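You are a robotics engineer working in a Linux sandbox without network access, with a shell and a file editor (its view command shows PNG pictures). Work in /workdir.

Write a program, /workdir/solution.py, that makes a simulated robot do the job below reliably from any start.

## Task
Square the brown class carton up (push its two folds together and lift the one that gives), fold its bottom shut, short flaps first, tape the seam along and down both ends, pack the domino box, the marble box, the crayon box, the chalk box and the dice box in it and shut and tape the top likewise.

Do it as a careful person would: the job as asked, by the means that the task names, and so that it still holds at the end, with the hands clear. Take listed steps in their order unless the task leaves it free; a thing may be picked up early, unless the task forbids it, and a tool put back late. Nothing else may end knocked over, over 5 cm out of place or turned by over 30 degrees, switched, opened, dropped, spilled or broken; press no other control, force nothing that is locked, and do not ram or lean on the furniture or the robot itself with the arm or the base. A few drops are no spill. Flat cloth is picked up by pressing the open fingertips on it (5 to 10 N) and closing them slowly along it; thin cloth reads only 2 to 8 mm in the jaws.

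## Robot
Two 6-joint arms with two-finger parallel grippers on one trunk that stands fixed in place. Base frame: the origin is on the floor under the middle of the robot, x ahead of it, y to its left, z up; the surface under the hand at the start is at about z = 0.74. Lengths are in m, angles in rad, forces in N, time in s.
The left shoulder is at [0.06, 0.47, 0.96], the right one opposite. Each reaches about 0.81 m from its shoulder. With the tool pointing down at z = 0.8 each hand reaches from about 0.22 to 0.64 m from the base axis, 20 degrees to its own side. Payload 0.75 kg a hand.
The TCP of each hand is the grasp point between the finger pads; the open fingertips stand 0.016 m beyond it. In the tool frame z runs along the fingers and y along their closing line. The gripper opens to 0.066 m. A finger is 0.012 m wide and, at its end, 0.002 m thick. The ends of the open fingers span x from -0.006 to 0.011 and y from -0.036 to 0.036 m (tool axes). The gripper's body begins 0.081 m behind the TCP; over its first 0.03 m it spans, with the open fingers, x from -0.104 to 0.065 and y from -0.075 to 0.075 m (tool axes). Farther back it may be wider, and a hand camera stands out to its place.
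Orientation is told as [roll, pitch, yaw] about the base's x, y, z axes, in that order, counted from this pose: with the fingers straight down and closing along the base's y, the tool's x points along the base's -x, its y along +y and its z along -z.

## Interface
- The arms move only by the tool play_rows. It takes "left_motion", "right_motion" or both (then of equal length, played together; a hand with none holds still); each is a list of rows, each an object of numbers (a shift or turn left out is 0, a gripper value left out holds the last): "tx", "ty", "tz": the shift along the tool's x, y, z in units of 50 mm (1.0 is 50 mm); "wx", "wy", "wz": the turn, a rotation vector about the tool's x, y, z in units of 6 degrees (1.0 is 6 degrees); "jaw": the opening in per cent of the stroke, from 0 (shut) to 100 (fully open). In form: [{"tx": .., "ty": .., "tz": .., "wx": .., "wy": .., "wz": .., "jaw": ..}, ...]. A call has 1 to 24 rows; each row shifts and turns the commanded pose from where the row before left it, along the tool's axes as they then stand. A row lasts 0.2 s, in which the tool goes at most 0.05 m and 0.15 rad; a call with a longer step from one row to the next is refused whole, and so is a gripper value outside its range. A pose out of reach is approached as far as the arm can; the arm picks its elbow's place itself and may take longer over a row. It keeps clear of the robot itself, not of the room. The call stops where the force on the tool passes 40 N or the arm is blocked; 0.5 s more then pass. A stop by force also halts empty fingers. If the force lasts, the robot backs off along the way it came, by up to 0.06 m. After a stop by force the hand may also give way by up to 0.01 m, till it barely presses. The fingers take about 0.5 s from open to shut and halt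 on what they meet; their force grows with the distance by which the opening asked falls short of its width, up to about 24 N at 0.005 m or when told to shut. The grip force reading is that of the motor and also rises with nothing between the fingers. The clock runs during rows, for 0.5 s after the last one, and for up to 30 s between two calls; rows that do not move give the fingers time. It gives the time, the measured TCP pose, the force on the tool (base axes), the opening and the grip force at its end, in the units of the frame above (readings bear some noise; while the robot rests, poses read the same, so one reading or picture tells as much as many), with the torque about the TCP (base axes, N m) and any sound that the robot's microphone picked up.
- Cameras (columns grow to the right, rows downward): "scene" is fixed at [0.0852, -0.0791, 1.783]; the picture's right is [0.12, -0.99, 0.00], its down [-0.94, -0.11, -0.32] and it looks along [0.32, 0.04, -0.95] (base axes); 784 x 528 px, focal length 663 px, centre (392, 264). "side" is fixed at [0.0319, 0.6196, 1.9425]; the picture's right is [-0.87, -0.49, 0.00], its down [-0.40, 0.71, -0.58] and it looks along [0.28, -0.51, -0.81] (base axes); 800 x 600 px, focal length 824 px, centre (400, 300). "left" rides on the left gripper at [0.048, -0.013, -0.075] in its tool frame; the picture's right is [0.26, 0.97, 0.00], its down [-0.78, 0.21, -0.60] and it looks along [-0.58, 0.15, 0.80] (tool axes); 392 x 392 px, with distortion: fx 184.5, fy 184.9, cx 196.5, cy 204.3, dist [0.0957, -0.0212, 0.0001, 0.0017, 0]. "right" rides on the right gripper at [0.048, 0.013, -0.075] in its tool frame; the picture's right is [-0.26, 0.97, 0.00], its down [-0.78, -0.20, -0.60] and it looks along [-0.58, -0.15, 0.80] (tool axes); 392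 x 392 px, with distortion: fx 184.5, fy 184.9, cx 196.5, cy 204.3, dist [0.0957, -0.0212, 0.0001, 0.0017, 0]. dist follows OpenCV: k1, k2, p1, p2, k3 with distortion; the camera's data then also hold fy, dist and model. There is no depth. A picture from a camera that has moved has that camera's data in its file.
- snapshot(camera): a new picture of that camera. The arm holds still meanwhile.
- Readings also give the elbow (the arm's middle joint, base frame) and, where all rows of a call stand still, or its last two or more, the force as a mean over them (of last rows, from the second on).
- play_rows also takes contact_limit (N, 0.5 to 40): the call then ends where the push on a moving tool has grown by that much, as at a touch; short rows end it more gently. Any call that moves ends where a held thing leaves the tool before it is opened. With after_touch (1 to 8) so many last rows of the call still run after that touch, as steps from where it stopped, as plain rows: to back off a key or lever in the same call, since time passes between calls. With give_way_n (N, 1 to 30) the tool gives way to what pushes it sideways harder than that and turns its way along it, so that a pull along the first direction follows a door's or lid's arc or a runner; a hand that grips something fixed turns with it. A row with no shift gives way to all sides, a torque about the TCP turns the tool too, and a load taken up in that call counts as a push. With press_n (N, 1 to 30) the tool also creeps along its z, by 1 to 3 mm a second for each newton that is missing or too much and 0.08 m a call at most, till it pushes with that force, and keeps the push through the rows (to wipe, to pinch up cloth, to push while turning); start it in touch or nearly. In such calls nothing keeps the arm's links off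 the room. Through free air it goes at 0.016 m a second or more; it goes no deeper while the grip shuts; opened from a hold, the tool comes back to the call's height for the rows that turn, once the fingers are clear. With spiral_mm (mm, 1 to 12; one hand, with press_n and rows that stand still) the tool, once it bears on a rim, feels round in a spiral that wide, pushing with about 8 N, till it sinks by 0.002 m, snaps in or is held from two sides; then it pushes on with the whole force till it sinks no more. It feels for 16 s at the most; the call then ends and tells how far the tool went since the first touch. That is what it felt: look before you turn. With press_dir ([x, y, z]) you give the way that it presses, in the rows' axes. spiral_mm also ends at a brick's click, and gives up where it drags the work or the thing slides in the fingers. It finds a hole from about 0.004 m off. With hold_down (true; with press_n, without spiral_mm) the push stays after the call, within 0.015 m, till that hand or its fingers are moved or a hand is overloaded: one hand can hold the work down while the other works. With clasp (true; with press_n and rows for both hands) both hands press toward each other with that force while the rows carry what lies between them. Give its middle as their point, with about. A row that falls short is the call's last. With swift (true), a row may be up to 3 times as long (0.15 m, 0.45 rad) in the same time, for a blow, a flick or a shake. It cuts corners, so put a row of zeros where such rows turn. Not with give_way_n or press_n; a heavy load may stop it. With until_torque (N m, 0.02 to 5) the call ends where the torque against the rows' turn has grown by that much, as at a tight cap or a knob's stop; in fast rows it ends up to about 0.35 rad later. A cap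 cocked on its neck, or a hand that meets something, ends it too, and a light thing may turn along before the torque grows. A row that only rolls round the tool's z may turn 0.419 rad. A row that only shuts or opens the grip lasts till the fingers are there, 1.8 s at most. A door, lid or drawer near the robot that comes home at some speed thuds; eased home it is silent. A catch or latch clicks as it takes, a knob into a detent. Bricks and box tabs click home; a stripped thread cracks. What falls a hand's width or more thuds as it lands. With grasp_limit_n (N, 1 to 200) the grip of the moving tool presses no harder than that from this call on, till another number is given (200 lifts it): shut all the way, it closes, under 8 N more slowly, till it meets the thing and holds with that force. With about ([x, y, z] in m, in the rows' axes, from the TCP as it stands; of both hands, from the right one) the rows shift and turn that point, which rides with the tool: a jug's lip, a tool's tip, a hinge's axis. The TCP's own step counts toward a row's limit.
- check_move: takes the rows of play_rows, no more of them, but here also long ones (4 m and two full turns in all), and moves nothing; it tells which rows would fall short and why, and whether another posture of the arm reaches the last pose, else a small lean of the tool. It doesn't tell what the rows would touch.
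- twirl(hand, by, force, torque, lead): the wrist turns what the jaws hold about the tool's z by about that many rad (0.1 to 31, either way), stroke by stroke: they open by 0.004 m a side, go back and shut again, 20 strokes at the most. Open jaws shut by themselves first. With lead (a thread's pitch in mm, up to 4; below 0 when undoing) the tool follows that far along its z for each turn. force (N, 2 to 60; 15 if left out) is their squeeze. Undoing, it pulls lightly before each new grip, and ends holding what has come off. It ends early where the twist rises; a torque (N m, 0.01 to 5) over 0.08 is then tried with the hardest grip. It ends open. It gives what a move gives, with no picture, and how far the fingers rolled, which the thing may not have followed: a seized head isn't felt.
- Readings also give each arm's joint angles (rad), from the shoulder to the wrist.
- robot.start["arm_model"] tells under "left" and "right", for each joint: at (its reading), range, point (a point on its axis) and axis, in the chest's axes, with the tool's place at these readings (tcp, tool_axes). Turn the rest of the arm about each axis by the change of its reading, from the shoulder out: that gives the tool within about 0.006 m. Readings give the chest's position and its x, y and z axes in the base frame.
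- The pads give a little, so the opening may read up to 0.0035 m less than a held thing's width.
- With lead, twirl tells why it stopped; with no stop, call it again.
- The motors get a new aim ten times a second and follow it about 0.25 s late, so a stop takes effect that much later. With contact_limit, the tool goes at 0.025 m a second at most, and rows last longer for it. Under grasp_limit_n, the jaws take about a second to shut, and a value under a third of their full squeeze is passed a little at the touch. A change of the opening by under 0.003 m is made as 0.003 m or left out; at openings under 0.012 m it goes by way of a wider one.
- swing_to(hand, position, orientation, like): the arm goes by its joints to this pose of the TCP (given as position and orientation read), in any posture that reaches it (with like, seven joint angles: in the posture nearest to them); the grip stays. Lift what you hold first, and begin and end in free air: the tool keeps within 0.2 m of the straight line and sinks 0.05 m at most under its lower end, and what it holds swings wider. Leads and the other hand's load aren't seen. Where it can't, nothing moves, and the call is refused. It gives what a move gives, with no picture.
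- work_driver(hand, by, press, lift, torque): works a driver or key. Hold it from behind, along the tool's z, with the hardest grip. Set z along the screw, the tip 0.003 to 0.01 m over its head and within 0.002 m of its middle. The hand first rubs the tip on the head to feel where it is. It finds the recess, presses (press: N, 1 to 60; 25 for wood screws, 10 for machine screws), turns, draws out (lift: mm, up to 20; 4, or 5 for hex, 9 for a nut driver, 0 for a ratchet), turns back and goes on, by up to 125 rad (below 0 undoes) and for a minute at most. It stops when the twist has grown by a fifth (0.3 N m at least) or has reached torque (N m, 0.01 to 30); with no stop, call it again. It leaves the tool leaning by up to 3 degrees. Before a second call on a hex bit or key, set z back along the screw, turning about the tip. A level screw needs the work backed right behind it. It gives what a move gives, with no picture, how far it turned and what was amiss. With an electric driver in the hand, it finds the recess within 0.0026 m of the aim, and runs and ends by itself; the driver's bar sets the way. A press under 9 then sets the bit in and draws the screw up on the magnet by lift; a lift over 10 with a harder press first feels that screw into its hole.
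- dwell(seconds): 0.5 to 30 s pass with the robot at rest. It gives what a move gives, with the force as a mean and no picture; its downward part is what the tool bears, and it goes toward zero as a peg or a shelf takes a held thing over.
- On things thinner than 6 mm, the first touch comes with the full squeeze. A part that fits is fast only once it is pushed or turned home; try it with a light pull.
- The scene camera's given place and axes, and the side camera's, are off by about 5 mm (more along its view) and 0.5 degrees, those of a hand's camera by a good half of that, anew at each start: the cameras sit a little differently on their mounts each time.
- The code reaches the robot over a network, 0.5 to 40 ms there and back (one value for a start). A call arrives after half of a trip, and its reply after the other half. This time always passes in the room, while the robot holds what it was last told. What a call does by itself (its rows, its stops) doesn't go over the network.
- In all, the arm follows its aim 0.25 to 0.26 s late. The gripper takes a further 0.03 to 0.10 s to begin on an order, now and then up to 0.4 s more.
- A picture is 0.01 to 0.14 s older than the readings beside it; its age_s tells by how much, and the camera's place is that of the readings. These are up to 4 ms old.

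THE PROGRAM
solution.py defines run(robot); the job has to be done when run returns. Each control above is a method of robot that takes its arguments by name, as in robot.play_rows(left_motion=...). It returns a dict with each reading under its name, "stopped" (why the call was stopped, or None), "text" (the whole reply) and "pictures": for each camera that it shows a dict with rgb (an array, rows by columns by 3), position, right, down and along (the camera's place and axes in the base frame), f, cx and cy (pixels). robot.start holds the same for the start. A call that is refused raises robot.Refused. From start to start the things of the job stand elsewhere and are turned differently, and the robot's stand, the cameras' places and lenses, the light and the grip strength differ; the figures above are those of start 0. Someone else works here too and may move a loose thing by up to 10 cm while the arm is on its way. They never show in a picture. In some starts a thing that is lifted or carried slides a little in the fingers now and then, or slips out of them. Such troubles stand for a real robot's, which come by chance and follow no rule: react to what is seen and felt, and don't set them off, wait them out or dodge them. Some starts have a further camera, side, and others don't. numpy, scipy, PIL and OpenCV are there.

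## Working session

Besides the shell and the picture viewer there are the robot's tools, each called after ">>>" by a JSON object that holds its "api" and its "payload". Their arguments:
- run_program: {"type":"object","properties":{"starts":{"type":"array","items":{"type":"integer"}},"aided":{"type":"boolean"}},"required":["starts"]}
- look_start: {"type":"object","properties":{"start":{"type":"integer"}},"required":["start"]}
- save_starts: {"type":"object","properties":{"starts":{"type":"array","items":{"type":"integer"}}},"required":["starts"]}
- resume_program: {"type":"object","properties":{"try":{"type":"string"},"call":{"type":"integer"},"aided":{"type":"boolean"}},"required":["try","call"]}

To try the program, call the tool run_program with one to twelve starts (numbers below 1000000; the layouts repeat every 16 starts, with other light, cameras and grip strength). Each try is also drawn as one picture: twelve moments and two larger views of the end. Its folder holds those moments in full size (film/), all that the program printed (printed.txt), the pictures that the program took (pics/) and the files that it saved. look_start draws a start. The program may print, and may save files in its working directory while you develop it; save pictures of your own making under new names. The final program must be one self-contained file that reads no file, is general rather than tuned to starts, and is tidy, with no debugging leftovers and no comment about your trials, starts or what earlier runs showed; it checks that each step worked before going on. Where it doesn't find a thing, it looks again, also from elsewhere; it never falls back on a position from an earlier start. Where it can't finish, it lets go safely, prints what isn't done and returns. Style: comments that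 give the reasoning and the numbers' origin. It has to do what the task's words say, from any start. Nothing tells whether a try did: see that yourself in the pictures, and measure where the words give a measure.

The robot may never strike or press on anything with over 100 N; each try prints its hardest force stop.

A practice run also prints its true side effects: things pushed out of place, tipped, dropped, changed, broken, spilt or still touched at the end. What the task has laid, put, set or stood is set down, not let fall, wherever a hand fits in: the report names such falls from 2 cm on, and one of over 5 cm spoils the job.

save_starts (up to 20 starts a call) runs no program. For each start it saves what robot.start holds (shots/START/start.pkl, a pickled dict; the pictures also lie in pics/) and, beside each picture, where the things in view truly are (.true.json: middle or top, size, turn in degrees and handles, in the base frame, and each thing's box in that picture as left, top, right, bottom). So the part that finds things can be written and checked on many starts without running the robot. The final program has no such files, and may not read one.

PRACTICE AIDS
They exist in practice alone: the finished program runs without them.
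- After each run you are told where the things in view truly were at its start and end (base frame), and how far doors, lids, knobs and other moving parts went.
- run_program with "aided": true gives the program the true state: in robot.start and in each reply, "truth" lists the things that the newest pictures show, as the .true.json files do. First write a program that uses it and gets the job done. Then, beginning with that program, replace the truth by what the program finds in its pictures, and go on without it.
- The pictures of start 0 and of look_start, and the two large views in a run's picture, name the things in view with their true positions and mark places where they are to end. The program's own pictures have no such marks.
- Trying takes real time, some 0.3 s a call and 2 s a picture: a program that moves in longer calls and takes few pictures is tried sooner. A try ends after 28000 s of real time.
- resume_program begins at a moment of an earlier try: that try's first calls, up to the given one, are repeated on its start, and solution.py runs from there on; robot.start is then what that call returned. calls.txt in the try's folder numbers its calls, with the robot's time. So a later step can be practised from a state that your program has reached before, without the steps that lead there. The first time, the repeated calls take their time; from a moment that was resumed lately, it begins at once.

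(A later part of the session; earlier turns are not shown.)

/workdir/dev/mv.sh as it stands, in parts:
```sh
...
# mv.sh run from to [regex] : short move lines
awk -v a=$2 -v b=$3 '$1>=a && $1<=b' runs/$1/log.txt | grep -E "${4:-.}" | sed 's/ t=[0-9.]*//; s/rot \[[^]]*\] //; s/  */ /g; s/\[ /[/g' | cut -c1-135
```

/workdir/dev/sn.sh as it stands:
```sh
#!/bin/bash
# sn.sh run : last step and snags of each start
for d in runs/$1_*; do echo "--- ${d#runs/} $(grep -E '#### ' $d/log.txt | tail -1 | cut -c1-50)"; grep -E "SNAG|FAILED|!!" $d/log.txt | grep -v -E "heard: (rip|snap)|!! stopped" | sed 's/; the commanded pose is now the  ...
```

```bash
cd /workdir; dev/sn.sh 105 210
```

```text
--- 105_start0 642 #### step 10 pack the crayon box t=1138
646 SNAG pack the crayon box the crayon box is not where it was take:2003 < pack:2057
651   !! left hand out of reach, approached as far as the arm can: row 6 (row 6: joint 5 at its end (1 is at the shoulder); short by 0.006 m and 0.0 rad)
662 SNAG pack the crayon box the crayon box is not in the fingers take:2015 < pack:2057
682 SNAG pack the crayon box the crayon box is not in the fingers take:2015 < pack:2057
698 SNAG pack the crayon box the crayon box is not in the fingers take:2015 < pack:2057
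704 FAILED Snag('the crayon box is not in the fingers') take:2015 < pack:2057 < persist:2098 < run:2257
--- 105_start10 1026 #### step 8 pack the domino box t=1598
323 SNAG shut the bottom and tape one half of it stopped in row 2 (right hand): the arm was blocked move:1177 < press_on:1211 < press_true:1215 < end:1283 < tape_half:1832
613 SNAG tape the other half of the bottom the tape does not reach down the end tape_half:1847
721 SNAG tape the other half of the bottom the tape does not reach down the end tape_half:1847
831 SNAG tape the other half of the bottom the tape does not reach down the end tape_half:1847
1077 SNAG pack the domino box the domino box is not where it was take:2003 < pack:2061
1116 SNAG pack the domino box the domino box is not where it was take:2003 < pack:2061
1155 SNAG pack the domino box the domino box is not where it was take:2003 < pack:2061
1194 SNAG pack the domino box the domino box is not where it was take:2003 < pack:2061
1201 FAILED Snag('the domino box is not where it was') take:2003 < pack:2061 < persist:2098 < run:2257
--- 105_start11 404 #### step 6 tape the other half of the bottom 
423   !! heard: thud
423 SNAG tape the other half of the bottom stopped in row 18 (right hand): the held thing left the tool take_gun:1803 < tape_half:1828
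460 SNAG tape the other half of the bottom the tape gun is not to be seen search:988 < gun:1086 < find_gun:1806 < take_gun:1786 < tape_half:1828
493 SNAG tape the other half of the bottom the tape gun is not to be seen search:988 < gun:1086 < find_gun:1806 < take_gun:1786 < tape_half:1828
526 SNAG tape the other half of the bottom the tape gun is not to be seen search:988 < gun:1086 < find_gun:1806 < take_gun:1786 < tape_half:1828
533 FAILED Snag('the tape gun is not to be seen') search:988 < gun:1086 < find_gun:1806 < take_gun:1786 < tape_half:1828 < persist:2098 < run:2257
--- 105_start12 1331 #### end 16
136 SNAG square the carton up the fingers have slipped off the fold square:1459
904   !! left hand out of reach, approached as far as the arm can: row 18 (row 18: the arm can't take that pose from this posture; short by 0.02 m and 0.035 rad)
904 SNAG shut the top and tape one half of it the left arm fell short of its pose travel:354 < arrive:1334 < crease_far_flap:1689 < fold_far_flap:1707 < shut:1759 < tape_half:1827
1032 SNAG shut the top and tape one half of it stopped in row 9 (right hand): the arm was blocked move:1177 < fly:1181 < end:1293 < tape_half:1832
--- 105_start13 1563 #### end 16
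1031 SNAG shut the top and tape one half of it stopped in row 2 (right hand): the arm was blocked move:1177 < press_on:1211 < press_true:1215 < end:1283 < tape_half:1832
1400 SNAG tape the other half of the top the tape does not reach down the end tape_half:1847
--- 105_start14 211 #### step 4 shut the bottom and tape one half 
83 SNAG square the carton up the fingers have slipped off the fold square:1459
291   !! right hand out of reach, approached as far as the arm can: row 1 (row 1: the arm would meet the robot's body; short by 0.017 m and 0.105 rad)
291 SNAG shut the bottom and tape one half of it the right arm fell short of its pose take_gun:1791 < tape_half:1828
295   !! right hand out of reach, approached as far as the arm can: row 1 (row 1: the arm would meet the robot's body; short by 0.015 m and 0.0 rad)
349   !! right hand out of reach, approached as far as the arm can: row 10 (row 10: the arm would meet the robot's body; short by 0.006 m and 0.035 rad)
349 SNAG shut the bottom and tape one half of it the right arm fell short of its pose take_gun:1789 < tape_half:1828
410   !! right hand out of reach, approached as far as the arm can: row 10 (row 10: the arm would meet the robot's body; short by 0.008 m and 0.035 rad)
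410 SNAG shut the bottom and tape one half of it the right arm fell short of its pose take_gun:1789 < tape_half:1828
472   !! right hand out of reach, approached as far as the arm can: row 11 (row 11: the arm would meet the robot's body; short by 0.02 m and 0.105 rad)
472 SNAG shut the bottom and tape one half of it the right arm fell short of its pose take_gun:1789 < tape_half:1828
--- 105_start15 243 #### step 4 shut the bottom and tape one half 
86 SNAG square the carton up the fingers have slipped off the fold square:1459
125 SNAG square the carton up the fingers have slipped off the fold square:1459
332 SNAG shut the bottom and tape one half of it stopped in row 6 (left hand): the force on the tool passed its limit at 40 N (the readings are from after the stop) (hand on the other arm) travel:354 < tour:978
494 SNAG shut the bottom and tape one half of it stopped in row 1 (right hand): the force on the tool passed its limit at 40 N (the readings are from after the stop) grip:275 < let_go:282 < put_gun_back:1821 < 
533   !! heard: thud
533 SNAG shut the bottom and tape one half of it stopped in row 17 (right hand): the held thing left the tool take_gun:1803 < tape_half:1828
571 SNAG shut the bottom and tape one half of it the tape gun is not to be seen search:988 < gun:1086 < find_gun:1806 < take_gun:1786 < tape_half:1828
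578 FAILED Snag('the tape gun is not to be seen') search:988 < gun:1086 < find_gun:1806 < take_gun:1786 < tape_half:1828 < persist:2098 < run:2257
--- 105_start3 216 #### step 4 shut the bottom and tape one half 
265 SNAG shut the bottom and tape one half of it there is nothing under the left hand to press on press:321 < fold_far_flap:1719 < shut:1759 < tape_half:1827
312 SNAG shut the bottom and tape one half of it the carton has slid from under the left hand see_held:1729 < fold_far_flap:1722 < shut:1759 < tape_half:1827
320 SNAG shut the bottom and tape one half of it there is no room to turn the carton roomiest:576 < slide:1922 < keep_at_bench:1617 < fold_far_flap:1703 < shut:1759 < tape_half:1827
323 SNAG shut the bottom and tape one half of it there is no room to turn the carton roomiest:576 < slide:1922 < keep_at_bench:1617 < fold_far_flap:1703 < shut:1759 < tape_half:1827
325 FAILED Snag('there is no room to turn the carton') roomiest:576 < slide:1922 < keep_at_bench:1617 < fold_far_flap:1703 < shut:1759 < tape_half:1827 < persist:2098 < run:2257
--- 105_start4 457 #### step 7 turn the carton over t=815
203   !! left hand out of reach, approached as far as the arm can: row 18 (row 18: the arm can't take that pose from this posture; short by 0.005 m and 0.0 rad)
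203 SNAG shut the bottom and tape one half of it the left arm fell short of its pose travel:354 < arrive:1334 < crease_far_flap:1689 < fold_far_flap:1707 < shut:1759 < tape_half:1827
501 SNAG turn the carton over stopped in row 2 (left hand): the force on the tool passed its limit at 40 N (the readings are from after the stop) move:1878 < carry:1894 < turn_over:1946
520 SNAG turn the carton over stopped in row 3 (right hand): the force on the tool passed its limit at 40 N (the readings are from after the stop) move:1878 < carry:1887 < slide:1924 < turn_over:1943
539 SNAG turn the carton over stopped in row 2 (right hand): the force on the tool passed its limit at 44 N (the readings are from after the stop) move:1878 < carry:1887 < slide:1924 < turn_over:1943
561 SNAG turn the carton over stopped in row 3 (right hand): the force on the tool passed its limit at 41 N (the readings are from after the stop) move:1878 < carry:1894 < slide:1924 < turn_over:1943
572 FAILED Snag('stopped in row 3 (right hand): the force on the tool passed its limit at 41 N (the readings are from after the stop)') play:266 < follow:244 < follow:2147 < move:1878 < carry:1894 < slide:1924 
--- 105_start5 605 #### step 10 pack the crayon box t=1077
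617 SNAG pack the crayon box the crayon box is not in the fingers take:2015 < pack:2057
636 SNAG pack the crayon box the crayon box is not in the fingers take:2015 < pack:2057
658 SNAG pack the crayon box the crayon box is not in the fingers take:2015 < pack:2057
678 SNAG pack the crayon box the crayon box is not in the fingers take:2015 < pack:2057
685 FAILED Snag('the crayon box is not in the fingers') take:2015 < pack:2057 < persist:2098 < run:2257
--- 105_start9 1225 #### end 16
818   !! left hand out of reach, approached as far as the arm can: row 10 (row 10: the arm can't take that pose from this posture; short by 0.004 m and 0.052 rad)
818 SNAG shut the top and tape one half of it the left arm fell short of its pose travel:354 < arrive:1334 < fold_far_flap:1713 < shut:1759 < tape_half:1827
827   !! left hand out of reach, approached as far as the arm can: row 1 (row 1: joint 6 at its end (1 is at the shoulder); short by 0.024 m and 0.017 rad)
924 SNAG shut the top and tape one half of it stopped in row 8 (right hand): the arm was blocked move:1177 < fly:1181 < end:1293 < tape_half:1832
```

```bash
cd /workdir; m() { awk -v a=$2 -v b=$3 '$1>=a && $1<=b' runs/$1/log.txt | grep -E "${4:-.}" | sed 's/ t=[0-9.]*//; s/  */ /g; s/\[ /[/g; s/bias \[[^]]*\] //' | cut -c1-${5:-140}; }; m 105_start11 414 424 "~ r|gun|!!"; echo; m 105_start15 320 332 "gun|SNAG|fit|truth|==" 330;  m 105_start15 488 495 "~ r|gun|!!"; m 105_start15 524 534 "~ r|gun|!!"; python3 - <<'E'
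import cv2,numpy as np,glob
def last(run,n,cam='scene'):
    f=[x for x in sorted(glob.glob(f'runs/{run}/shots/*_{cam}.jpg')) if int(x.split('/')[-1][:4])<=n][-1]; return cv2.resize(cv2.imread(f),(600,404))
cv2.imwrite('v/m.png',np.vstack([np.hstack([last('105_start11',533),last('105_start15',333),last('105_start15',495)]),np.hstack([last('105_start15',578),last('105_start14',292),last('105_start4',502)])]))
E
```

```text
414 ~ r at [0.434 -0.53 1.018] miss [-1 -1 1] rot [-1 0 1] F [1 1 2] w 0.0595 q [0.2 -0.1 2. -0.9 1.1 -1.5]
415 gun [0.417 -0.502 -23.625] 0.884
416 ~ r at [0.438 -0.532 1.017] miss [-2 -3 2] rot [-1 0 0] F [1 1 1] w 0.0595 q [0.2 -0.1 2. -0.9 1.1 -1.5]
417 ~ r at [0.455 -0.517 0.818] miss [-6 -4 -2] rot [-1 1 1] F [0 0 1] w 0.0595 q [0.1 0.3 2.4 -2.1 0.5 -0.5]
418 ~ r at [0.452 -0.515 0.797] miss [0 -2 2] rot [0 0 -1] F [1 -1 1] w 0.0595 q [0. 0.4 2.4 -2.5 0.5 -0.3]
419 gun [0.417 -0.503 -24. ] 0.857
420 ~ r at [0.448 -0.516 0.756] miss [4 -3 3] rot [0 -1 -1] F [-10 2 11] w 0.0593 q [0. 0.5 2.4 -2.6 0.6 -0.2]
421 ~ r at [0.451 -0.517 0.757] miss [1 -2 2] rot [0 0 -1] F [-2 0 2] w 0.0595 q [0. 0.5 2.4 -2.6 0.6 -0.2]
422 ~ r at [0.451 -0.519 0.757] miss [1 0 2] rot [0 0 0] F [-2 0 1] w 0.0218 q [0. 0.5 2.4 -2.6 0.6 -0.2]
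423 !! heard: thud
423 !! stopped in row 18 (right hand): the held thing left the tool; the commanded pose is now the measured one
423 ~ r at [0.435 -0.54 1.006] miss [2 4 13] rot [0 -1 0] F [0 0 0] w 0.0000 q [0.2 -0.1 2.1 -0.9 1. -1.5]
423 SNAG tape the other half of the bottom stopped in row 18 (right hand): the held thing left the tool; the commanded pose is now the measu

322 fit C(0.410,-0.130 y-29.5 c90 L90 R90 N90 F90) 0.756 0.149
322 truth C(0.404,-0.132 y-31.4 c91 L100 R87 N-4 F58) err [6. 2.] 1.9
332 SNAG shut the bottom and tape one half of it stopped in row 6 (left hand): the force on the tool passed its limit at 40 N (the readings are from after the stop) (hand on the other arm); the commanded pose is now the measured one travel:354 < tour:978 < search:986 < carton:1068 < see_held:1726 < fold_near_flap:1748 < shut:176
488 ~ r at [0.375 -0.481 0.825] miss [4 -18 9] rot [-2 -2 -1] F [0 1 -3] w 0.0218 q [0.2 0.1 2.7 -2.3 0.5 -0.4]
489 ~ r at [0.381 -0.488 0.796] miss [1 -4 3] rot [0 0 -1] F [1 1 -3] w 0.0218 q [0. 0.3 2.7 -2.9 0.7 -0. ]
490 ~ r at [0.38 -0.49 0.797] miss [1 -2 2] rot [0 0 0] F [2 0 -3] w 0.0218 q [0. 0.3 2.7 -2.9 0.7 -0. ]
491 ~ r at [0.38 -0.492 0.797] miss [1 0 2] rot [0 0 0] F [0 -1 -5] w 0.0218 q [0. 0.3 2.7 -2.9 0.7 -0. ]
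492 ~ r at [0.381 -0.493 0.759] miss [1 1 -4] rot [0 1 0] F [-6 1 16] w 0.0218 q [0. 0.5 2.7 -2.9 0.9 0. ]
493 ~ r at [0.383 -0.485 0.759] miss [-2 -8 0] rot [-1 1 0] F [-4 -5 22] w 0.0218 q [0.1 0.5 2.7 -2.9 0.9 0.1]
494 !! stopped in row 1 (right hand): the force on the tool passed its limit at 40 N (the readings are from after the stop); the commanded p
494 ~ r at [0.381 -0.477 0.756] miss [0 -16 3] rot [-1 0 -1] F [0 0 2] w 0.0394 q [0.1 0.5 2.7 -2.9 0.9 0.1]
494 SNAG shut the bottom and tape one half of it stopped in row 1 (right hand): the force on the tool passed its limit at 40 N (the readings
524 ~ r at [0.373 -0.515 1.021] miss [1 4 -2] rot [-1 0 2] F [0 0 1] w 0.0589 q [0.3 -0.4 2.3 -0.9 1. -1.6]
525 gun [0.347 -0.476 -10.5 ] 0.879
526 ~ r at [0.371 -0.507 1.019] miss [2 4 0] rot [0 0 1] F [0 0 1] w 0.0589 q [0.3 -0.4 2.3 -0.9 1. -1.6]
527 ~ r at [0.384 -0.49 0.818] miss [-2 3 -2] rot [0 1 1] F [0 0 0] w 0.0589 q [0.1 0.2 2.7 -2.6 0.6 -0.2]
528 ~ r at [0.384 -0.484 0.799] miss [0 1 0] rot [0 0 0] F [1 1 1] w 0.0589 q [0.1 0.3 2.7 -2.8 0.6 -0.1]
529 gun [0.35 -0.478 -10.125] 0.927
530 ~ r at [0.382 -0.485 0.757] miss [5 1 2] rot [0 -1 0] F [0 0 1] w 0.0589 q [0.1 0.5 2.7 -2.9 0.8 0. ]
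531 ~ r at [0.386 -0.486 0.757] miss [1 1 2] rot [0 -1 0] F [-1 -1 0] w 0.0589 q [0.1 0.5 2.7 -2.9 0.8 0. ]
532 ~ r at [0.388 -0.485 0.757] miss [0 1 2] rot [0 0 1] F [-2 0 0] w 0.0218 q [0.1 0.5 2.7 -2.9 0.8 0. ]
533 !! heard: thud
533 !! stopped in row 17 (right hand): the held thing left the tool; the commanded pose is now the measured one
533 ~ r at [0.377 -0.506 0.985] miss [0 2 34] rot [0 -1 -2] F [-1 0 0] w 0.0000 q [0.3 -0.3 2.4 -0.9 0.9 -1.6]
533 SNAG shut the bottom and tape one half of it stopped in row 17 (right hand): the held thing left the tool; the commanded pose is now the
```

View /workdir/v/m.png

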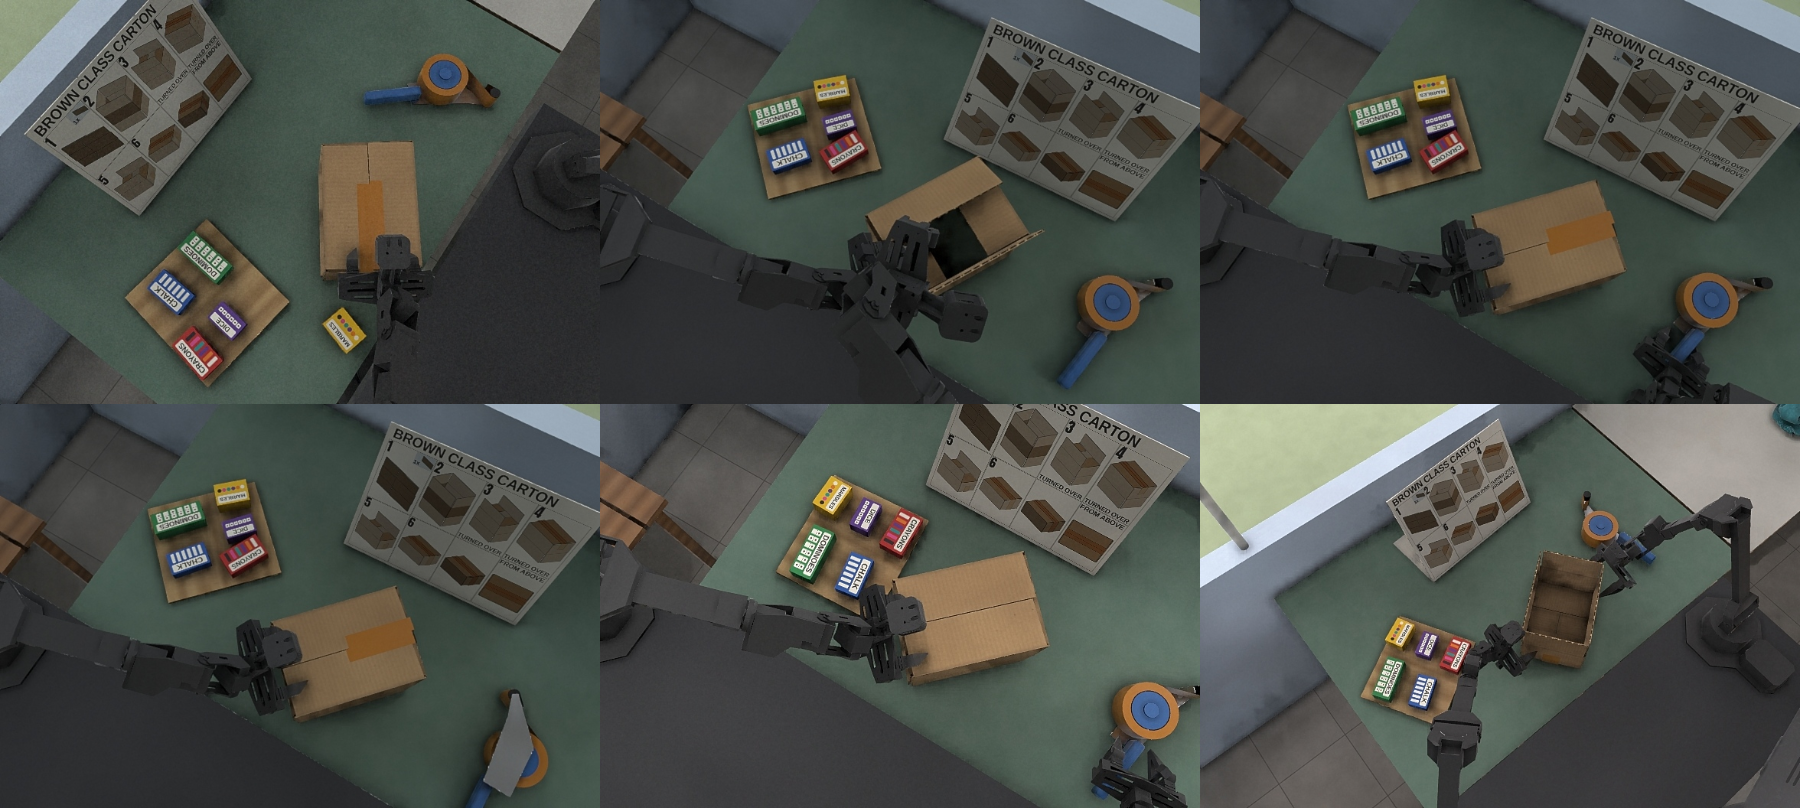

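```bash
cd /workdir; wc src/*.py dev/tail.py; cat src/40_job.py
```

```text
    10     47    334 src/00_head.py
   345   2079  15879 src/10_arms.py
   202   1276   9023 src/20_things.py
   168   1311   8571 src/30_poses.py
   398   2832  23263 src/32_eyes.py
   173   1218   9412 src/35_tape.py
   820   4659  44692 src/40_job.py
   172   1530  11707 dev/tail.py
  2288  14952 122881 total


# ---------------------------------------------------------------- the job
class Job:
    def __init__(self, robot):
        self.arms = Arms(robot)
        self.things = dict(BOUNDS)      # what the hands and the carton have to keep clear of
        self.eyes = Eyes(self.arms, self.things)
        self.blank = self.carton = self.gun = None
        self.gun_home = None            # where the gun is put back
        self.short_ends = 0             # how often running the tape on an end has been too short
        self.load = None                # the hand that carries the gun or a box, and the way to put that back

    def clearance(self, points, but=()):
        return min(thing.distance(points) for name, thing in self.things.items() if name not in but)

    def hand_room(self, hand, poses, opening=STROKE):
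        return min(reach(hand, poses), self.clearance(np.vstack([hand_points(pose, opening) for pose in poses]), ['beyond']))

    def park(self, *hands):
        self.arms.travel({hand: PARKED[hand] for hand in hands or HANDS}, dict.fromkeys(hands or HANDS, 100))

    @staticmethod
    def clear_of(hand, pose, by):
        """The pose backed off along the fingers by this much, or as far as the arm allows; or else one above it."""
        choice = [backed(pose, by * part) for part in (1, 0.85, 0.7, 0.55, 0.4)] + [shifted(backed(pose, by * part), by * 0.6 * Z) for part in (0.25, 0)]
        return next((each for each in choice if reach(hand, [each], -1) > 0.004), pose)

    @staticmethod
    def raised(hand, pose, by):
        """The pose lifted by this much, or as far as the arm allows, and drawn toward the shoulder if need be."""
        inward = unit(level(SHOULDER[hand] - pose[0]))
        choice = (shifted(pose, by * part * Z + near * inward) for part in (1, 0.75, 0.5, 0.25) for near in (0, 0.02, 0.04, 0.07))
        return next((each for each in choice if reach(hand, [each], -1) > 0.004), pose)

    def arrive(self, goals, jaws, back=0.05, tolerance=0.003):
        """Travel to well behind the goals, take out the arms' errors nearer to them, and go in along the fingers."""
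        self.arms.travel({hand: self.clear_of(hand, pose, back + 0.06) for hand, pose in goals.items()}, jaws)
        for hand in goals:
            self.arms.correct(hand)
        self.arms.follow({hand: [self.clear_of(hand, pose, back)] for hand, pose in goals.items()}, step=0.025)
        self.arms.settle(*goals, rounds=2, tolerance=tolerance)
        self.arms.follow({hand: [pose] for hand, pose in goals.items()}, step=0.02)
        self.arms.settle(*goals, rounds=2, tolerance=tolerance)

    def withdraw(self, *hands, by=0.11):
        for hand in hands:
            self.arms.yield_up(hand)
        self.arms.follow({hand: [self.clear_of(hand, self.arms.aim[hand], by)] for hand in hands}, step=0.02)

    def unload(self, hand):
        """Lift a hand that presses on the carton straight up: on a slant it would drag the carton along."""
        self.arms.yield_up(hand)
        self.arms.shift(hand, 0.035 * Z, step=0.012)
        self.arms.settle(hand, rounds=1)

    def pinch(self, *hands):
        self.arms.grip(dict.fromkeys(hands, 0))
        for hand in hands:
            if not 0.0012 < self.arms.width(hand) < 0.012:
                raise Snag(f'the {hand} hand has no flap in its fingers')

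    def survey(self):
        self.park()
        self.eyes.calibrate()
        self.things.update(self.eyes.goods(self.eyes.blank()))
        self.find_gun()

    # -------------------------------------------------------- squaring up
    def stop_room(self, blank, ahead):
        return min(ROOM, self.hand_room('left', [stop_pose(blank, ahead, corner) for corner in (0, 50, 95)], 0))

    def stop_place(self, blank):
        return max((0, -0.015, 0.015), key=lambda ahead: self.stop_room(blank, ahead))

    def room_to_square(self, blank, floor=-1):
        def rooms():
            yield self.clearance(blank.footprint()) + 0.012
            yield self.hand_room('right', [lifter_pose(blank, 0), lifter_pose(blank, 97)])
            yield self.stop_room(blank, self.stop_place(blank))
            yield self.hand_room('right', self.tube_pinch(replace(blank, corner=45), 0, 35))
        return least_of(rooms(), floor)

    def make_room(self):
        """Slide the flat carton to where both folds can be reached and it can rise freely."""
        for _ in range(4):
            blank = self.blank
            if self.room_to_square(blank) > 0.8 * ROOM:
                return
            grid = itertools.product(np.arange(0.38, 0.5, 0.015), np.arange(-0.26, 0.0, 0.01), range(-110, -69, 5))
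            places = sorted((Blank(np.array([x, y, 0]), yaw) for x, y, yaw in grid),
                            key=lambda b: np.linalg.norm(b.footprint() - blank.footprint()))
            goal = roomiest(places, self.room_to_square, 'square the carton')
            self.note('slide', blank, goal, self.room_to_square(blank), self.room_to_square(goal))
            if self.room_to_square(blank) > max(0.004, self.room_to_square(goal) - 0.01):
                return
            self.slide_flat(goal)

    def slide_flat(self, goal):
        """The fingertips hold better on card than the card does on the table, so it follows them."""
        arms, blank, height = self.arms, self.blank, 0.028

        def presser(part):
            at = Blank(blank.middle + part * (goal.middle - blank.middle), blank.yaw + part * (goal.yaw - blank.yaw))
            return {'right': tip_at(at.at(0.09, z=height), frame(lean(at.u, 5), at.u))}

        self.arrive(presser(0), {'right': 100})
        arms.touch_down('right')
        height += (arms.pose('right')[0] - presser(0)['right'][0])[2]
        arms.go('right', presser(0)['right'])
        arms.press('right', 12)
        self.note('pressed', height, arms.force('right'))
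        arms.track(presser, np.linspace(0, 1, 7)[1:], pieces=3, free=Z)
        arms.settle('right', rounds=2, free=Z)
        self.withdraw('right')
        self.park('right')
        self.blank = replace(goal, corner=blank.corner)
        self.see_blank()

    def see_blank(self):
        self.blank = self.blank and self.eyes.tube(self.blank)
        if not self.blank or self.blank.corner < 10:
            self.blank = self.eyes.blank()

    def square(self):
        """The left hand stops one fold, the right hand pushes the other one toward it and lifts it as it gives."""
        self.see_blank()
        if self.blank.corner > 32:
            return
        self.make_room()
        arms, blank = self.arms, replace(self.blank, corner=max(0, self.blank.corner - 10))      # the fingers must not pass over the fold
        ahead = self.stop_place(blank)
        goals = {'left': stop_pose(blank, ahead), 'right': lifter_pose(blank, 0)}
        arms.travel({hand: shifted(pose, 0.09 * Z) for hand, pose in goals.items()}, {'left': 0, 'right': 100})
        arms.follow({hand: [shifted(pose, 0.02 * Z)] for hand, pose in goals.items()})
        arms.settle(*HANDS, rounds=2)
        arms.touch_down(*HANDS)
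        self.note('down', arms.pose('left')[0], arms.force('left'), arms.pose('right')[0], arms.force('right'))
        # Fingertips that drag on the table would wedge there, so they travel just over it.
        arms.go('right', shifted(lifter_pose(blank, blank.corner), Z * (arms.pose('right')[0][2] + 0.005 - goals['right'][0][2])))
        arms.settle('right', tolerance=0.002, rounds=3)
        slack = arms.force('right') @ blank.u
        for _ in range(16):
            arms.follow({'left': [arms.aim['left']], 'right': [shifted(arms.aim['right'], -0.007 * blank.u)]})
            self.note('push', *[(arms.force(hand) @ blank.u, arms.force(hand)[2], arms.missing(hand) @ blank.u, arms.pose(hand)[0][2]) for hand in HANDS])
            if arms.force('right') @ blank.u - max(slack, 0) > 12:
                break
            arms.correct('right', free=blank.u)
            arms.correct('left', free=Z, gain=0.6)
        else:
            raise Snag('the folds were not felt between the hands')
        # The fingers rise with the fold, for it would bind if it had to slide on them, and ease off if the push grows.
        felt = {'left': arms.pose('left')[0] - goals['left'][0], 'right': arms.pose('right')[0] - lifter_pose(blank, blank.corner)[0]}
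        push = -arms.missing('right') @ blank.u
        radius = WIDTH - push
        for corner in np.arange(blank.corner + 5, 101, 5):
            spoke = blank.u * cos(corner) + Z * sin(corner)
            poses = {'right': lifter_pose(blank, corner, radius)}
            if corner > 30:
                poses['left'] = stop_pose(blank, ahead, corner)
            arms.follow({hand: [shifted(pose, felt[hand])] for hand, pose in poses.items()}, step=0.01)
            if corner < 25 and arms.missing('right') @ spoke > -0.003:
                raise Snag('the fingers have slipped off the fold')
            if 25 < corner < 45 and arms.force('right') @ blank.u > 13.5:      # an opening carton takes about 7 N here
                arms.go('right', shifted(lifter_pose(blank, 5, WIDTH + 0.005), felt['right']), step=0.012)
                raise Snag('the carton rises without opening')
            if corner > 75 and arms.missing('left')[2] > 0.035:
                raise Snag('the left hand does not get up the wall')
            for hand in poses:
                arms.correct(hand, free=spoke if hand == 'right' else None, gain=0.6, limit=0.055)
            # Once the fold is up, half the push does; the whole of it would keep the soft left arm down on the table.
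            eased = WIDTH - max(0.013, push * np.interp(corner, (15, 30), (1, 0.5)))
            radius = max(eased, radius + np.clip(0.001 * (arms.force('right') @ spoke - 12), 0, 0.006)) if corner > 15 else radius
        # Opened past square and kept there, the creases hold it up against its own weight.
        arms.wait(20)
        for corner in range(90, 29, -10):
            arms.go('right', shifted(lifter_pose(blank, corner), felt['right'] - 0.025 * Z + 0.0004 * (90 - corner) * blank.u), step=0.012)
        arms.follow({'left': [backed(arms.aim['left'], 0.08)], 'right': [backed(arms.aim['right'], 0.1)]}, step=0.02)
        self.park()
        self.blank = self.eyes.tube(replace(blank, corner=45))
        if self.blank.corner < 30:
            raise Snag('the carton has not opened')

    @staticmethod
    def tube_pinch(tube, tilt, bend):
        """Fingers astride the uppermost bottom flap of the lying tube, straight above its centre of weight. The flap is
        level when they go round it. They bend it up, or their grip would press the tube flat. The three poses of that."""
        hinge = tube.at(WIDTH / 2 * cos(tube.corner), -WALL / 2, 0.002 + WIDTH * sin(tube.corner))
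        up = Z * sin(bend) - tube.ahead * cos(bend)
        axes = frame(-up * cos(tilt) - tube.u * sin(tilt), tube.u)
        astride = hinge - tube.ahead * (FLAP - 0.022), axes
        return [backed(astride, 0.06), astride, (hinge + up * (FLAP - 0.022), axes)]

    def room_to_hold(self, carton, floor=-1):
        def rooms():
            yield self.clearance(carton.footprint()) + 0.005
            for hand, pose in haul_poses(carton).items():
                yield reach(hand, [backed(pose, 0.05), pose])
        return least_of(rooms(), floor)

    def stand_up(self):
        """Take the tube by a bottom flap and stand it on its top flaps, so that the bottom is uppermost."""
        if self.carton:
            return      # the last try has left it standing after all
        self.square()
        arms, tube = self.arms, self.blank
        along = -WIDTH / 2 * cos(tube.corner)

        def path(option):
            tilt, bend, carton = option
            poses = self.tube_pinch(tube, tilt, bend)
            point, axes = pinch_pose(carton, 'far', along, tilt, 0)
            start, end = poses[-1], (point, axes @ turn(Z, 180))
            for part in np.linspace(0, 1, 9):
                point, axes = between(start, end, part)
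                # The tube's lowest edge swings through below the hand and has to stay over the table.
                hang = (1.7 * FLAP + WALL) * sin(90 * part) + WIDTH * sin(tube.corner) * cos(90 * part)
                poses.append((point + Z * max(0.025, TABLE + hang + 0.03 - point[2]), axes))
            return poses + [end]

        def room(option, floor):
            def rooms():
                yield self.clearance(option[2].footprint()) / 2
                poses = path(option)
                yield self.hand_room('right', poses + [backed(poses[-1], 0.04)])
            return least_of(rooms(), floor)

        # Relieved of its own weight, the tube opens by some 10 degrees more.
        places = Carton(np.array([0.4, -0.18, 0]), -55, RIM_ON_FLAPS, tube.corner + 11).nearby(0.05, 15)
        option = roomiest(((tilt, bend, carton) for carton in places for bend in (20, 30, 38) for tilt in (10, 20, 0, -15)),
                          room, 'stand the carton up', enough=0.02)
        self.note('stand', option, room(option, -1))
        poses = path(option)
        arms.travel({'right': shifted(poses[0], 0.09 * Z)}, {'right': 100})
        arms.go('right', poses[0])
        arms.settle('right', rounds=2)
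        arms.go('right', poses[1], step=0.02)
        arms.go('right', shifted(poses[2], 0.004 * Z), step=0.012)
        arms.settle('right', rounds=2)
        self.pinch('right')
        arms.follow({'right': poses[3:-1]}, step=0.025)
        arms.settle('right', rounds=2)
        arms.go('right', poses[-1], step=0.008)
        arms.settle('right', rounds=2, free=Z)
        self.leave(option[2], 'right')

    def leave(self, carton, *hands):
        """Let go of the carton, which should now be like this, and see how it is. The hands first rise off the flaps,
        for an arm lags on its way up, and a finger would hook the short flap."""
        self.carton = carton
        self.arms.let_go(dict.fromkeys(hands, 100))
        self.arms.follow({hand: [self.raised(hand, backed(self.arms.aim[hand], 0.015), 0.06)] for hand in hands}, step=0.02)
        self.arms.follow({hand: [self.clear_of(hand, self.arms.aim[hand], 0.07)] for hand in hands})
        self.park(*hands)
        self.carton = self.eyes.carton(carton)

    def take_hold(self, hands=HANDS):
        poses = haul_poses(self.carton)
        self.arrive({hand: poses[hand] for hand in hands}, dict.fromkeys(hands, 100), tolerance=0.005)
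        self.pinch(*hands)

    def haul(self, goal, hands=HANDS, lift=0.0, pieces=2):
        """With the long flaps in hand, bring the carton to the goal's place, corner angle and flap angles."""
< truncated lines 274-578 >
...x in path] + [ends[1]])

        clasps = [roomiest((Clasp(hand, edge * (sign, sign, 1), *option) for option in options), lambda clasp, floor: room(clasp),
                           'clasp the carton', least=-np.inf) for hand, sign in zip(HANDS, (1, -1))]
        return min(map(room, clasps)), clasps

    def carry(self, path, clasps, give, outcome):
        """Clasp the carton so that each soft arm gives way by `give` (about 2 mm a newton), and take it through these poses."""
        arms = self.arms

        def poses(box, squeeze):
            return {clasp.hand: clasp.pose(box, squeeze) for clasp in clasps}

        def move(box, squeeze, step):
            arms.follow({hand: [pose] for hand, pose in poses(box, squeeze).items()}, step=step)
            for clasp in clasps:
                arms.correct(clasp.hand, free=box[1] @ clasp.out, gain=0.6, limit=0.035)
            lack = give + np.mean([arms.missing(clasp.hand) @ box[1] @ clasp.out for clasp in clasps])
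            self.note('   carry', squeeze, lack, *[arms.force(hand) @ box[1] @ clasps[0].out for hand in HANDS], *[arms.missing(hand) for hand in HANDS])
            return lack

        self.arrive(poses(path[0], -ROOM), dict.fromkeys(HANDS, 100), 0.03, 0.005)
        squeeze = -0.008
        while (lack := move(path[0], squeeze, 0.008)) > 0.002:
            squeeze += min(lack, 0.01)
            if squeeze > give + 0.025:
                raise Snag('the carton is not felt between the hands')
        for count, box in enumerate(path[1:]):
            if count == len(path) // 2:
                self.carton = outcome       # should the rest fail, the search for it sets out from the nearer end
            squeeze = min(squeeze + 0.5 * move(box, squeeze, 0.016), give + 0.025)
        move(path[-1], squeeze - give, 0.008)
        arms.follow({hand: [pose] for hand, pose in poses(path[-1], -ROOM).items()}, step=0.008)
        self.withdraw(*HANDS)
        self.park()
        self.carton = self.eyes.carton(outcome)

    def slide(self, goal, good_enough):
        """Slide the shut carton to the goal, in as few strokes as the left arm's reach allows."""
        holds = list(itertools.product((62, 70, 78), (-1, 1), (20, 0)))

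        def strokes():
            rest = goal.yaw - self.carton.yaw
            for count in range(1 + int(abs(rest) / 115), 6):
                for aside, bulge in (0, 0), (0, -0.02), (-0.02, -0.02), (0.02, 0), (-0.03, -0.04):
                    stage = replace(goal, yaw=self.carton.yaw + rest / count, middle=goal.middle + aside * Y * (count > 1))
                    cartons = [self.carton.toward(stage, part) for part in np.linspace(0, 1, 7)]
                    for carton in cartons[1:-1]:
                        carton.middle = carton.middle + bulge * Y
                    free = self.clearance(np.vstack([carton.footprint() for carton in cartons[1:]])) + 0.005
                    if free > 0:
                        path = [carton.pose() for carton in cartons]
                        room, clasps = self.plan_clasps(path, cartons[3].edge_toward(way(115), 0.012), holds)
                        yield min(room, free), path, clasps, stage

        for _ in range(6):
            if abs(goal.yaw - self.carton.yaw) < 25 and good_enough(self.carton):
                return
            room, path, clasps, stage = roomiest(strokes(), lambda stroke, floor: stroke[0], 'turn the carton', enough=0.01, least=-0.005)
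            self.note('stroke', room, *clasps, stage)
            self.carry(path, clasps, 0.007, stage)
        raise Snag('the carton does not turn')

    def turn_over(self):
        """The carton is lifted clear of everything, rolled over about the diagonal between the hands and set down."""
        def plan(start):
            edge = start.edge_toward(Y, -0.02)      # near the open side, which is to be the top
            diagonal = start.yaw + bearing(edge)
            aloft = Carton(np.array([0.39, -0.08, 0]), start.yaw + near_angle(95 - diagonal, 0), TABLE + 0.3).pose()
            down = replace(start, yaw=2 * diagonal - start.yaw, rim=RIM_ON_BOTTOM, flaps=dict.fromkeys(start.flaps, 0.0))
            landed = down.pose()[0], start.pose()[1] @ turn(level(edge), 180)
            rolls = [(aloft[0], aloft[1] @ turn(level(edge), -roll)) for roll in range(0, 181, 20)]
            raised = shifted(start.pose(), 0.04 * Z)
            path = [start.pose(), shifted(start.pose(), 0.015 * Z), raised, between(raised, rolls[0], 0.5), *rolls]
            path += [between(rolls[-1], shifted(landed, 0.1 * Z), 0.5)] + [shifted(landed, height * Z) for height in (0.07, 0.02, 0, -0.012)]
            return *self.plan_clasps(path, edge, [(35, 1)]), path, replace(down, yaw=near_angle(down.yaw, -45, 180))

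        places = replace(self.carton, middle=np.array([0.385, -0.165, 0]), yaw=near_angle(-120, self.carton.yaw, 180)).nearby(0.02, 5)
        goal = roomiest(places, lambda carton, floor: min(plan(carton)[0], self.clearance(carton.footprint())), 'turn the carton over', 0.02)
        self.slide(goal, lambda carton: plan(carton)[0] > 0.008)
        room, clasps, path, down = plan(self.carton)
        self.note('over', room)
        self.carry(path, clasps, 0.013, down)

    # -------------------------------------------------------- packing
    def floor(self, place):
        """The height of what a box at this place stands on."""
        if self.carton.holds(place):
            return FLOOR
        return TABLE + BOARD[2] * (self.things['board'].distance([level(place) + TABLE * Z]) <= 0)

    def box_in(self, views, name, near=None):
        def where(place):       # the gun is as blue as the chalk box
            return 0.15 < place[0] < 0.85 and abs(place[1]) < 0.8 and min(self.things[part].distance([place]) for part in ('gun', 'reel')) > 0.01

        return self.eyes.box_in(views, name, self.floor, where, near)

    def room_to_grip(self, hand, name, box, grip, floor=-1):
        """The fingers pass between the boxes by a near look, and need less room there than elsewhere."""
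        def rooms():
            pose = box_grip(box, *grip)
            yield reach(hand, [backed(pose, 0.06), pose, shifted(pose, 0.05 * Z)]) + 0.005
            hull = np.vstack([hand_points(each, STROKE) for each in (pose, backed(pose, 0.06))])
            yield min(self.clearance(hull, ['beyond', 'board', name]) + 0.014, self.carton.block().distance(hull) + 0.005)
        return least_of(rooms(), floor)

    def stowing_grip(self, name, box):
        """The right hand's better hold for stowing the box from this place, and the room it has."""
        return max((self.room_to_grip('right', name, box, grip), grip) for grip in ((1, PACKING_PITCH, -1), (-1, PACKING_PITCH, -1)))

    def plan_hand_over(self, name):
        """The left hand's hold on a box, and a place on the table where it can leave the box for the right hand."""
        box, size = self.things[name], BOXES[name]
        grips = ((toward, pitch, camera, tilt) for tilt in (0, 8, -8, 15, -15) for pitch in (25, 15, 35, 45) for camera in (-1, 1) for toward in (1, -1))
        grip = roomiest(grips, lambda grip, floor: self.room_to_grip('left', name, box, grip, floor), f'take the {name} box', enough=0.021)

        def room(spot, floor):
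            def rooms():
                yield min(self.clearance(spot.footprint(), [name]), self.carton.block().distance(spot.footprint())) + 0.005
                yield self.room_to_grip('left', name, spot, (1, *grip[1:3]), floor)
                yield self.stowing_grip(name, spot)[0]
            return least_of(rooms(), floor)

        grid = itertools.product(np.arange(0.25, 0.56, 0.015), np.arange(-0.08, 0.16, 0.015), range(0, 211, 15))
        spots = (Block(np.array([x, y, TABLE + size[2]]), yaw, *size)
                 for x, y, yaw in sorted(grid, key=lambda g: np.hypot(g[0] - 0.32, g[1] - 0.04) + abs(g[2] - 105) / 1500))
        spot = roomiest(spots, room, f'hand the {name} box over', enough=0.021)
        self.note('hand over', name, grip, self.room_to_grip('left', name, box, grip), spot.top, spot.yaw, room(spot, -1))
        return grip, spot

    def take(self, hand, name, grip):
        """Pick a box up; the fingers have 5 mm to spare on either side, so the hand looks from near by first."""
        arms, box = self.arms, self.things[name]
        pose = self.clear_of(hand, box_grip(box, *grip), 0.07)
        arms.travel({hand: self.raised(hand, pose, 0.18 if hand == 'right' else 0.08)}, {hand: 100})
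        arms.go(hand, pose)
        arms.settle(hand, rounds=2)
        seen = self.box_in([self.eyes.view(hand)], name, box)
        if seen is None or np.linalg.norm(seen.top - box.top) > 0.025 or abs(near_angle(seen.yaw - box.yaw, 0, 180)) > 15:
            raise Snag(f'the {name} box is not where it was')
        box = self.things[name] = replace(seen, yaw=near_angle(seen.yaw, box.yaw, 180))
        pose = box_grip(box, *grip)
        arms.go(hand, backed(pose, 0.032), step=0.02)
        arms.settle(hand, tolerance=0.002)
        arms.go(hand, pose, step=0.012)
        arms.settle(hand, rounds=1, tolerance=0.002)
        self.note('at box', arms.missing(hand), arms.force(hand))
        if arms.missing(hand)[2] < -0.009:
            raise Snag(f'a finger has come down on the {name} box')
        arms.grip({hand: 0})
        if abs(arms.width(hand) - box.width + 0.001) > 0.005:
            raise Snag(f'the {name} box is not in the fingers')
        self.load = hand, lambda: self.set_down(hand, box_grip(box, *grip[:3]))
        arms.go(hand, self.raised(hand, pose, ALOFT), step=0.02)

    def set_down(self, hand, pose):
        arms = self.arms
        arms.travel({hand: self.raised(hand, pose, ALOFT + 0.06 * (hand == 'right'))}, step=0.03)
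        arms.go(hand, shifted(pose, 0.02 * Z), step=0.025)
        arms.settle(hand, rounds=2)
        arms.go(hand, shifted(pose, -0.003 * Z), step=0.008)
        arms.let_go({hand: 100})
        self.load = None
        arms.go(hand, self.clear_of(hand, arms.aim[hand], 0.05), step=0.02)
        arms.go(hand, self.raised(hand, arms.aim[hand], 0.16 if hand == 'right' else 0.08))

    def stow(self, name):
        arms, path = self.arms, stowing(self.carton, name)
        arms.go('right', self.raised('right', arms.aim['right'], path[0][0][2] - arms.aim['right'][0][2] + 0.01), step=0.025)
        arms.travel({'right': path[0]}, step=0.03)
        arms.settle('right', rounds=2)
        for pose in path[1:]:
            arms.go('right', pose, step=0.012)
            self.note('stow', arms.missing('right'), arms.force('right'))
            # Friction keeps a sinking arm about 12 mm above its aim, until the bias has made up for that.
            if arms.missing('right')[2] < -0.022:
                raise Snag(f'the {name} box has met something on its way in')
            arms.correct('right', free=Z if arms.force('right')[2] > 4 else None)
        arms.let_go({'right': 100 * min(1, (BOXES[name][1] + 0.011) / STROKE)})
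        self.load = None
        arms.follow({'right': [backed(path[-1], 0.03), shifted(path[2], 0.01 * Z), path[1], path[0]]}, step=0.015)

    def pack(self, name):
        self.true_up()
        self.keep_at_bench(0.008)
        for other in [each for each in BOXES if each in self.things]:
            self.things[other] = self.box_in([self.eyes.view()], other) or self.things[other]
        box = self.things[name]
        if self.carton.holds(box.top):
            del self.things[name]
            return
        if self.stowing_grip(name, box)[0] < 0.018:
            grip, spot = self.plan_hand_over(name)
            self.take('left', name, grip)
            self.things[name] = spot
            self.set_down('left', box_grip(spot, 1, *grip[1:3]))
            self.park('left')
        self.take('right', name, self.stowing_grip(name, self.things[name])[1])
        self.stow(name)
        self.arms.grip({'right': 100})
        seen = self.box_in([self.eyes.view('right')], name, slot(self.carton, name))
        self.note('packed', seen and (seen.top - slot(self.carton, name).top) @ turn(Z, self.carton.yaw))
        if seen is None or not self.carton.holds(seen.top):
            raise Snag(f'the {name} box is not to be seen in the carton')
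        del self.things[name]
        self.park()
        self.carton = self.eyes.carton(self.carton)

    # -------------------------------------------------------- the whole of it
    def come_away(self):
        """Put back what is carried, let go and park. Each move is tried, whatever became of the one before."""
        arms = self.arms
        moves = []
        if self.load and arms.width(self.load[0]) > 0.012:
            carrier, put_back = self.load
            moves += [lambda: arms.go(carrier, self.raised(carrier, arms.pose(carrier), max(0.06, 1.03 - arms.pose(carrier)[0][2])), step=0.02), put_back]
        for hand in reversed(HANDS):       # the right hand pushes, the left one holds
            arms.yield_up(hand)
            if np.linalg.norm(arms.pose(hand)[0] - PARKED[hand][0]) > 0.05:
                opening = arms.width(hand) + (0.045 if 0.0012 < arms.width(hand) < 0.012 else 0.012)       # a flap needs more than a box
                moves += [lambda hand=hand, opening=opening: arms.let_go({hand: 100 * min(1, opening / STROKE)}),
                          lambda hand=hand: arms.go(hand, self.raised(hand, self.clear_of(hand, arms.pose(hand), 0.03), 0.03), step=0.015),
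                          lambda hand=hand: arms.go(hand, self.raised(hand, arms.pose(hand), max(0.06, 1.05 - arms.pose(hand)[0][2])))]
        for move in moves + [self.park]:
            try:
                move()
            except Snag as snag:
                print(f'While coming away: {snag}.')
        self.load = None

    def persist(self, what, step):
        """Every step sets out from what is seen, so that it can be tried again."""
        for tries_left in reversed(range(4)):
            try:
                return step()
            except Snag as snag:
                print(f'Trying to {what}: {snag}.')
                self.note('SNAG', what, snag, trail(snag))
                self.check('snag')
                self.come_away()
                if not tries_left:
                    raise
                if self.carton:
                    self.carton = self.eyes.carton(self.carton)

    def steps(self):
        def sealing(side):
            return [(f'shut the {side} and tape one half of it', self.tape_half), ('turn the carton round', self.turn_round),
                    (f'tape the other half of the {side}', self.tape_half)]

        return [('look round', self.survey), ('square the carton up', self.square), ('stand the carton up', self.stand_up),
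                ('pull the carton square', self.true_up), *sealing('bottom'), ('turn the carton over', self.turn_over),
                *((f'pack the {name} box', partial(self.pack, name)) for name in BOXES), *sealing('top')]
```

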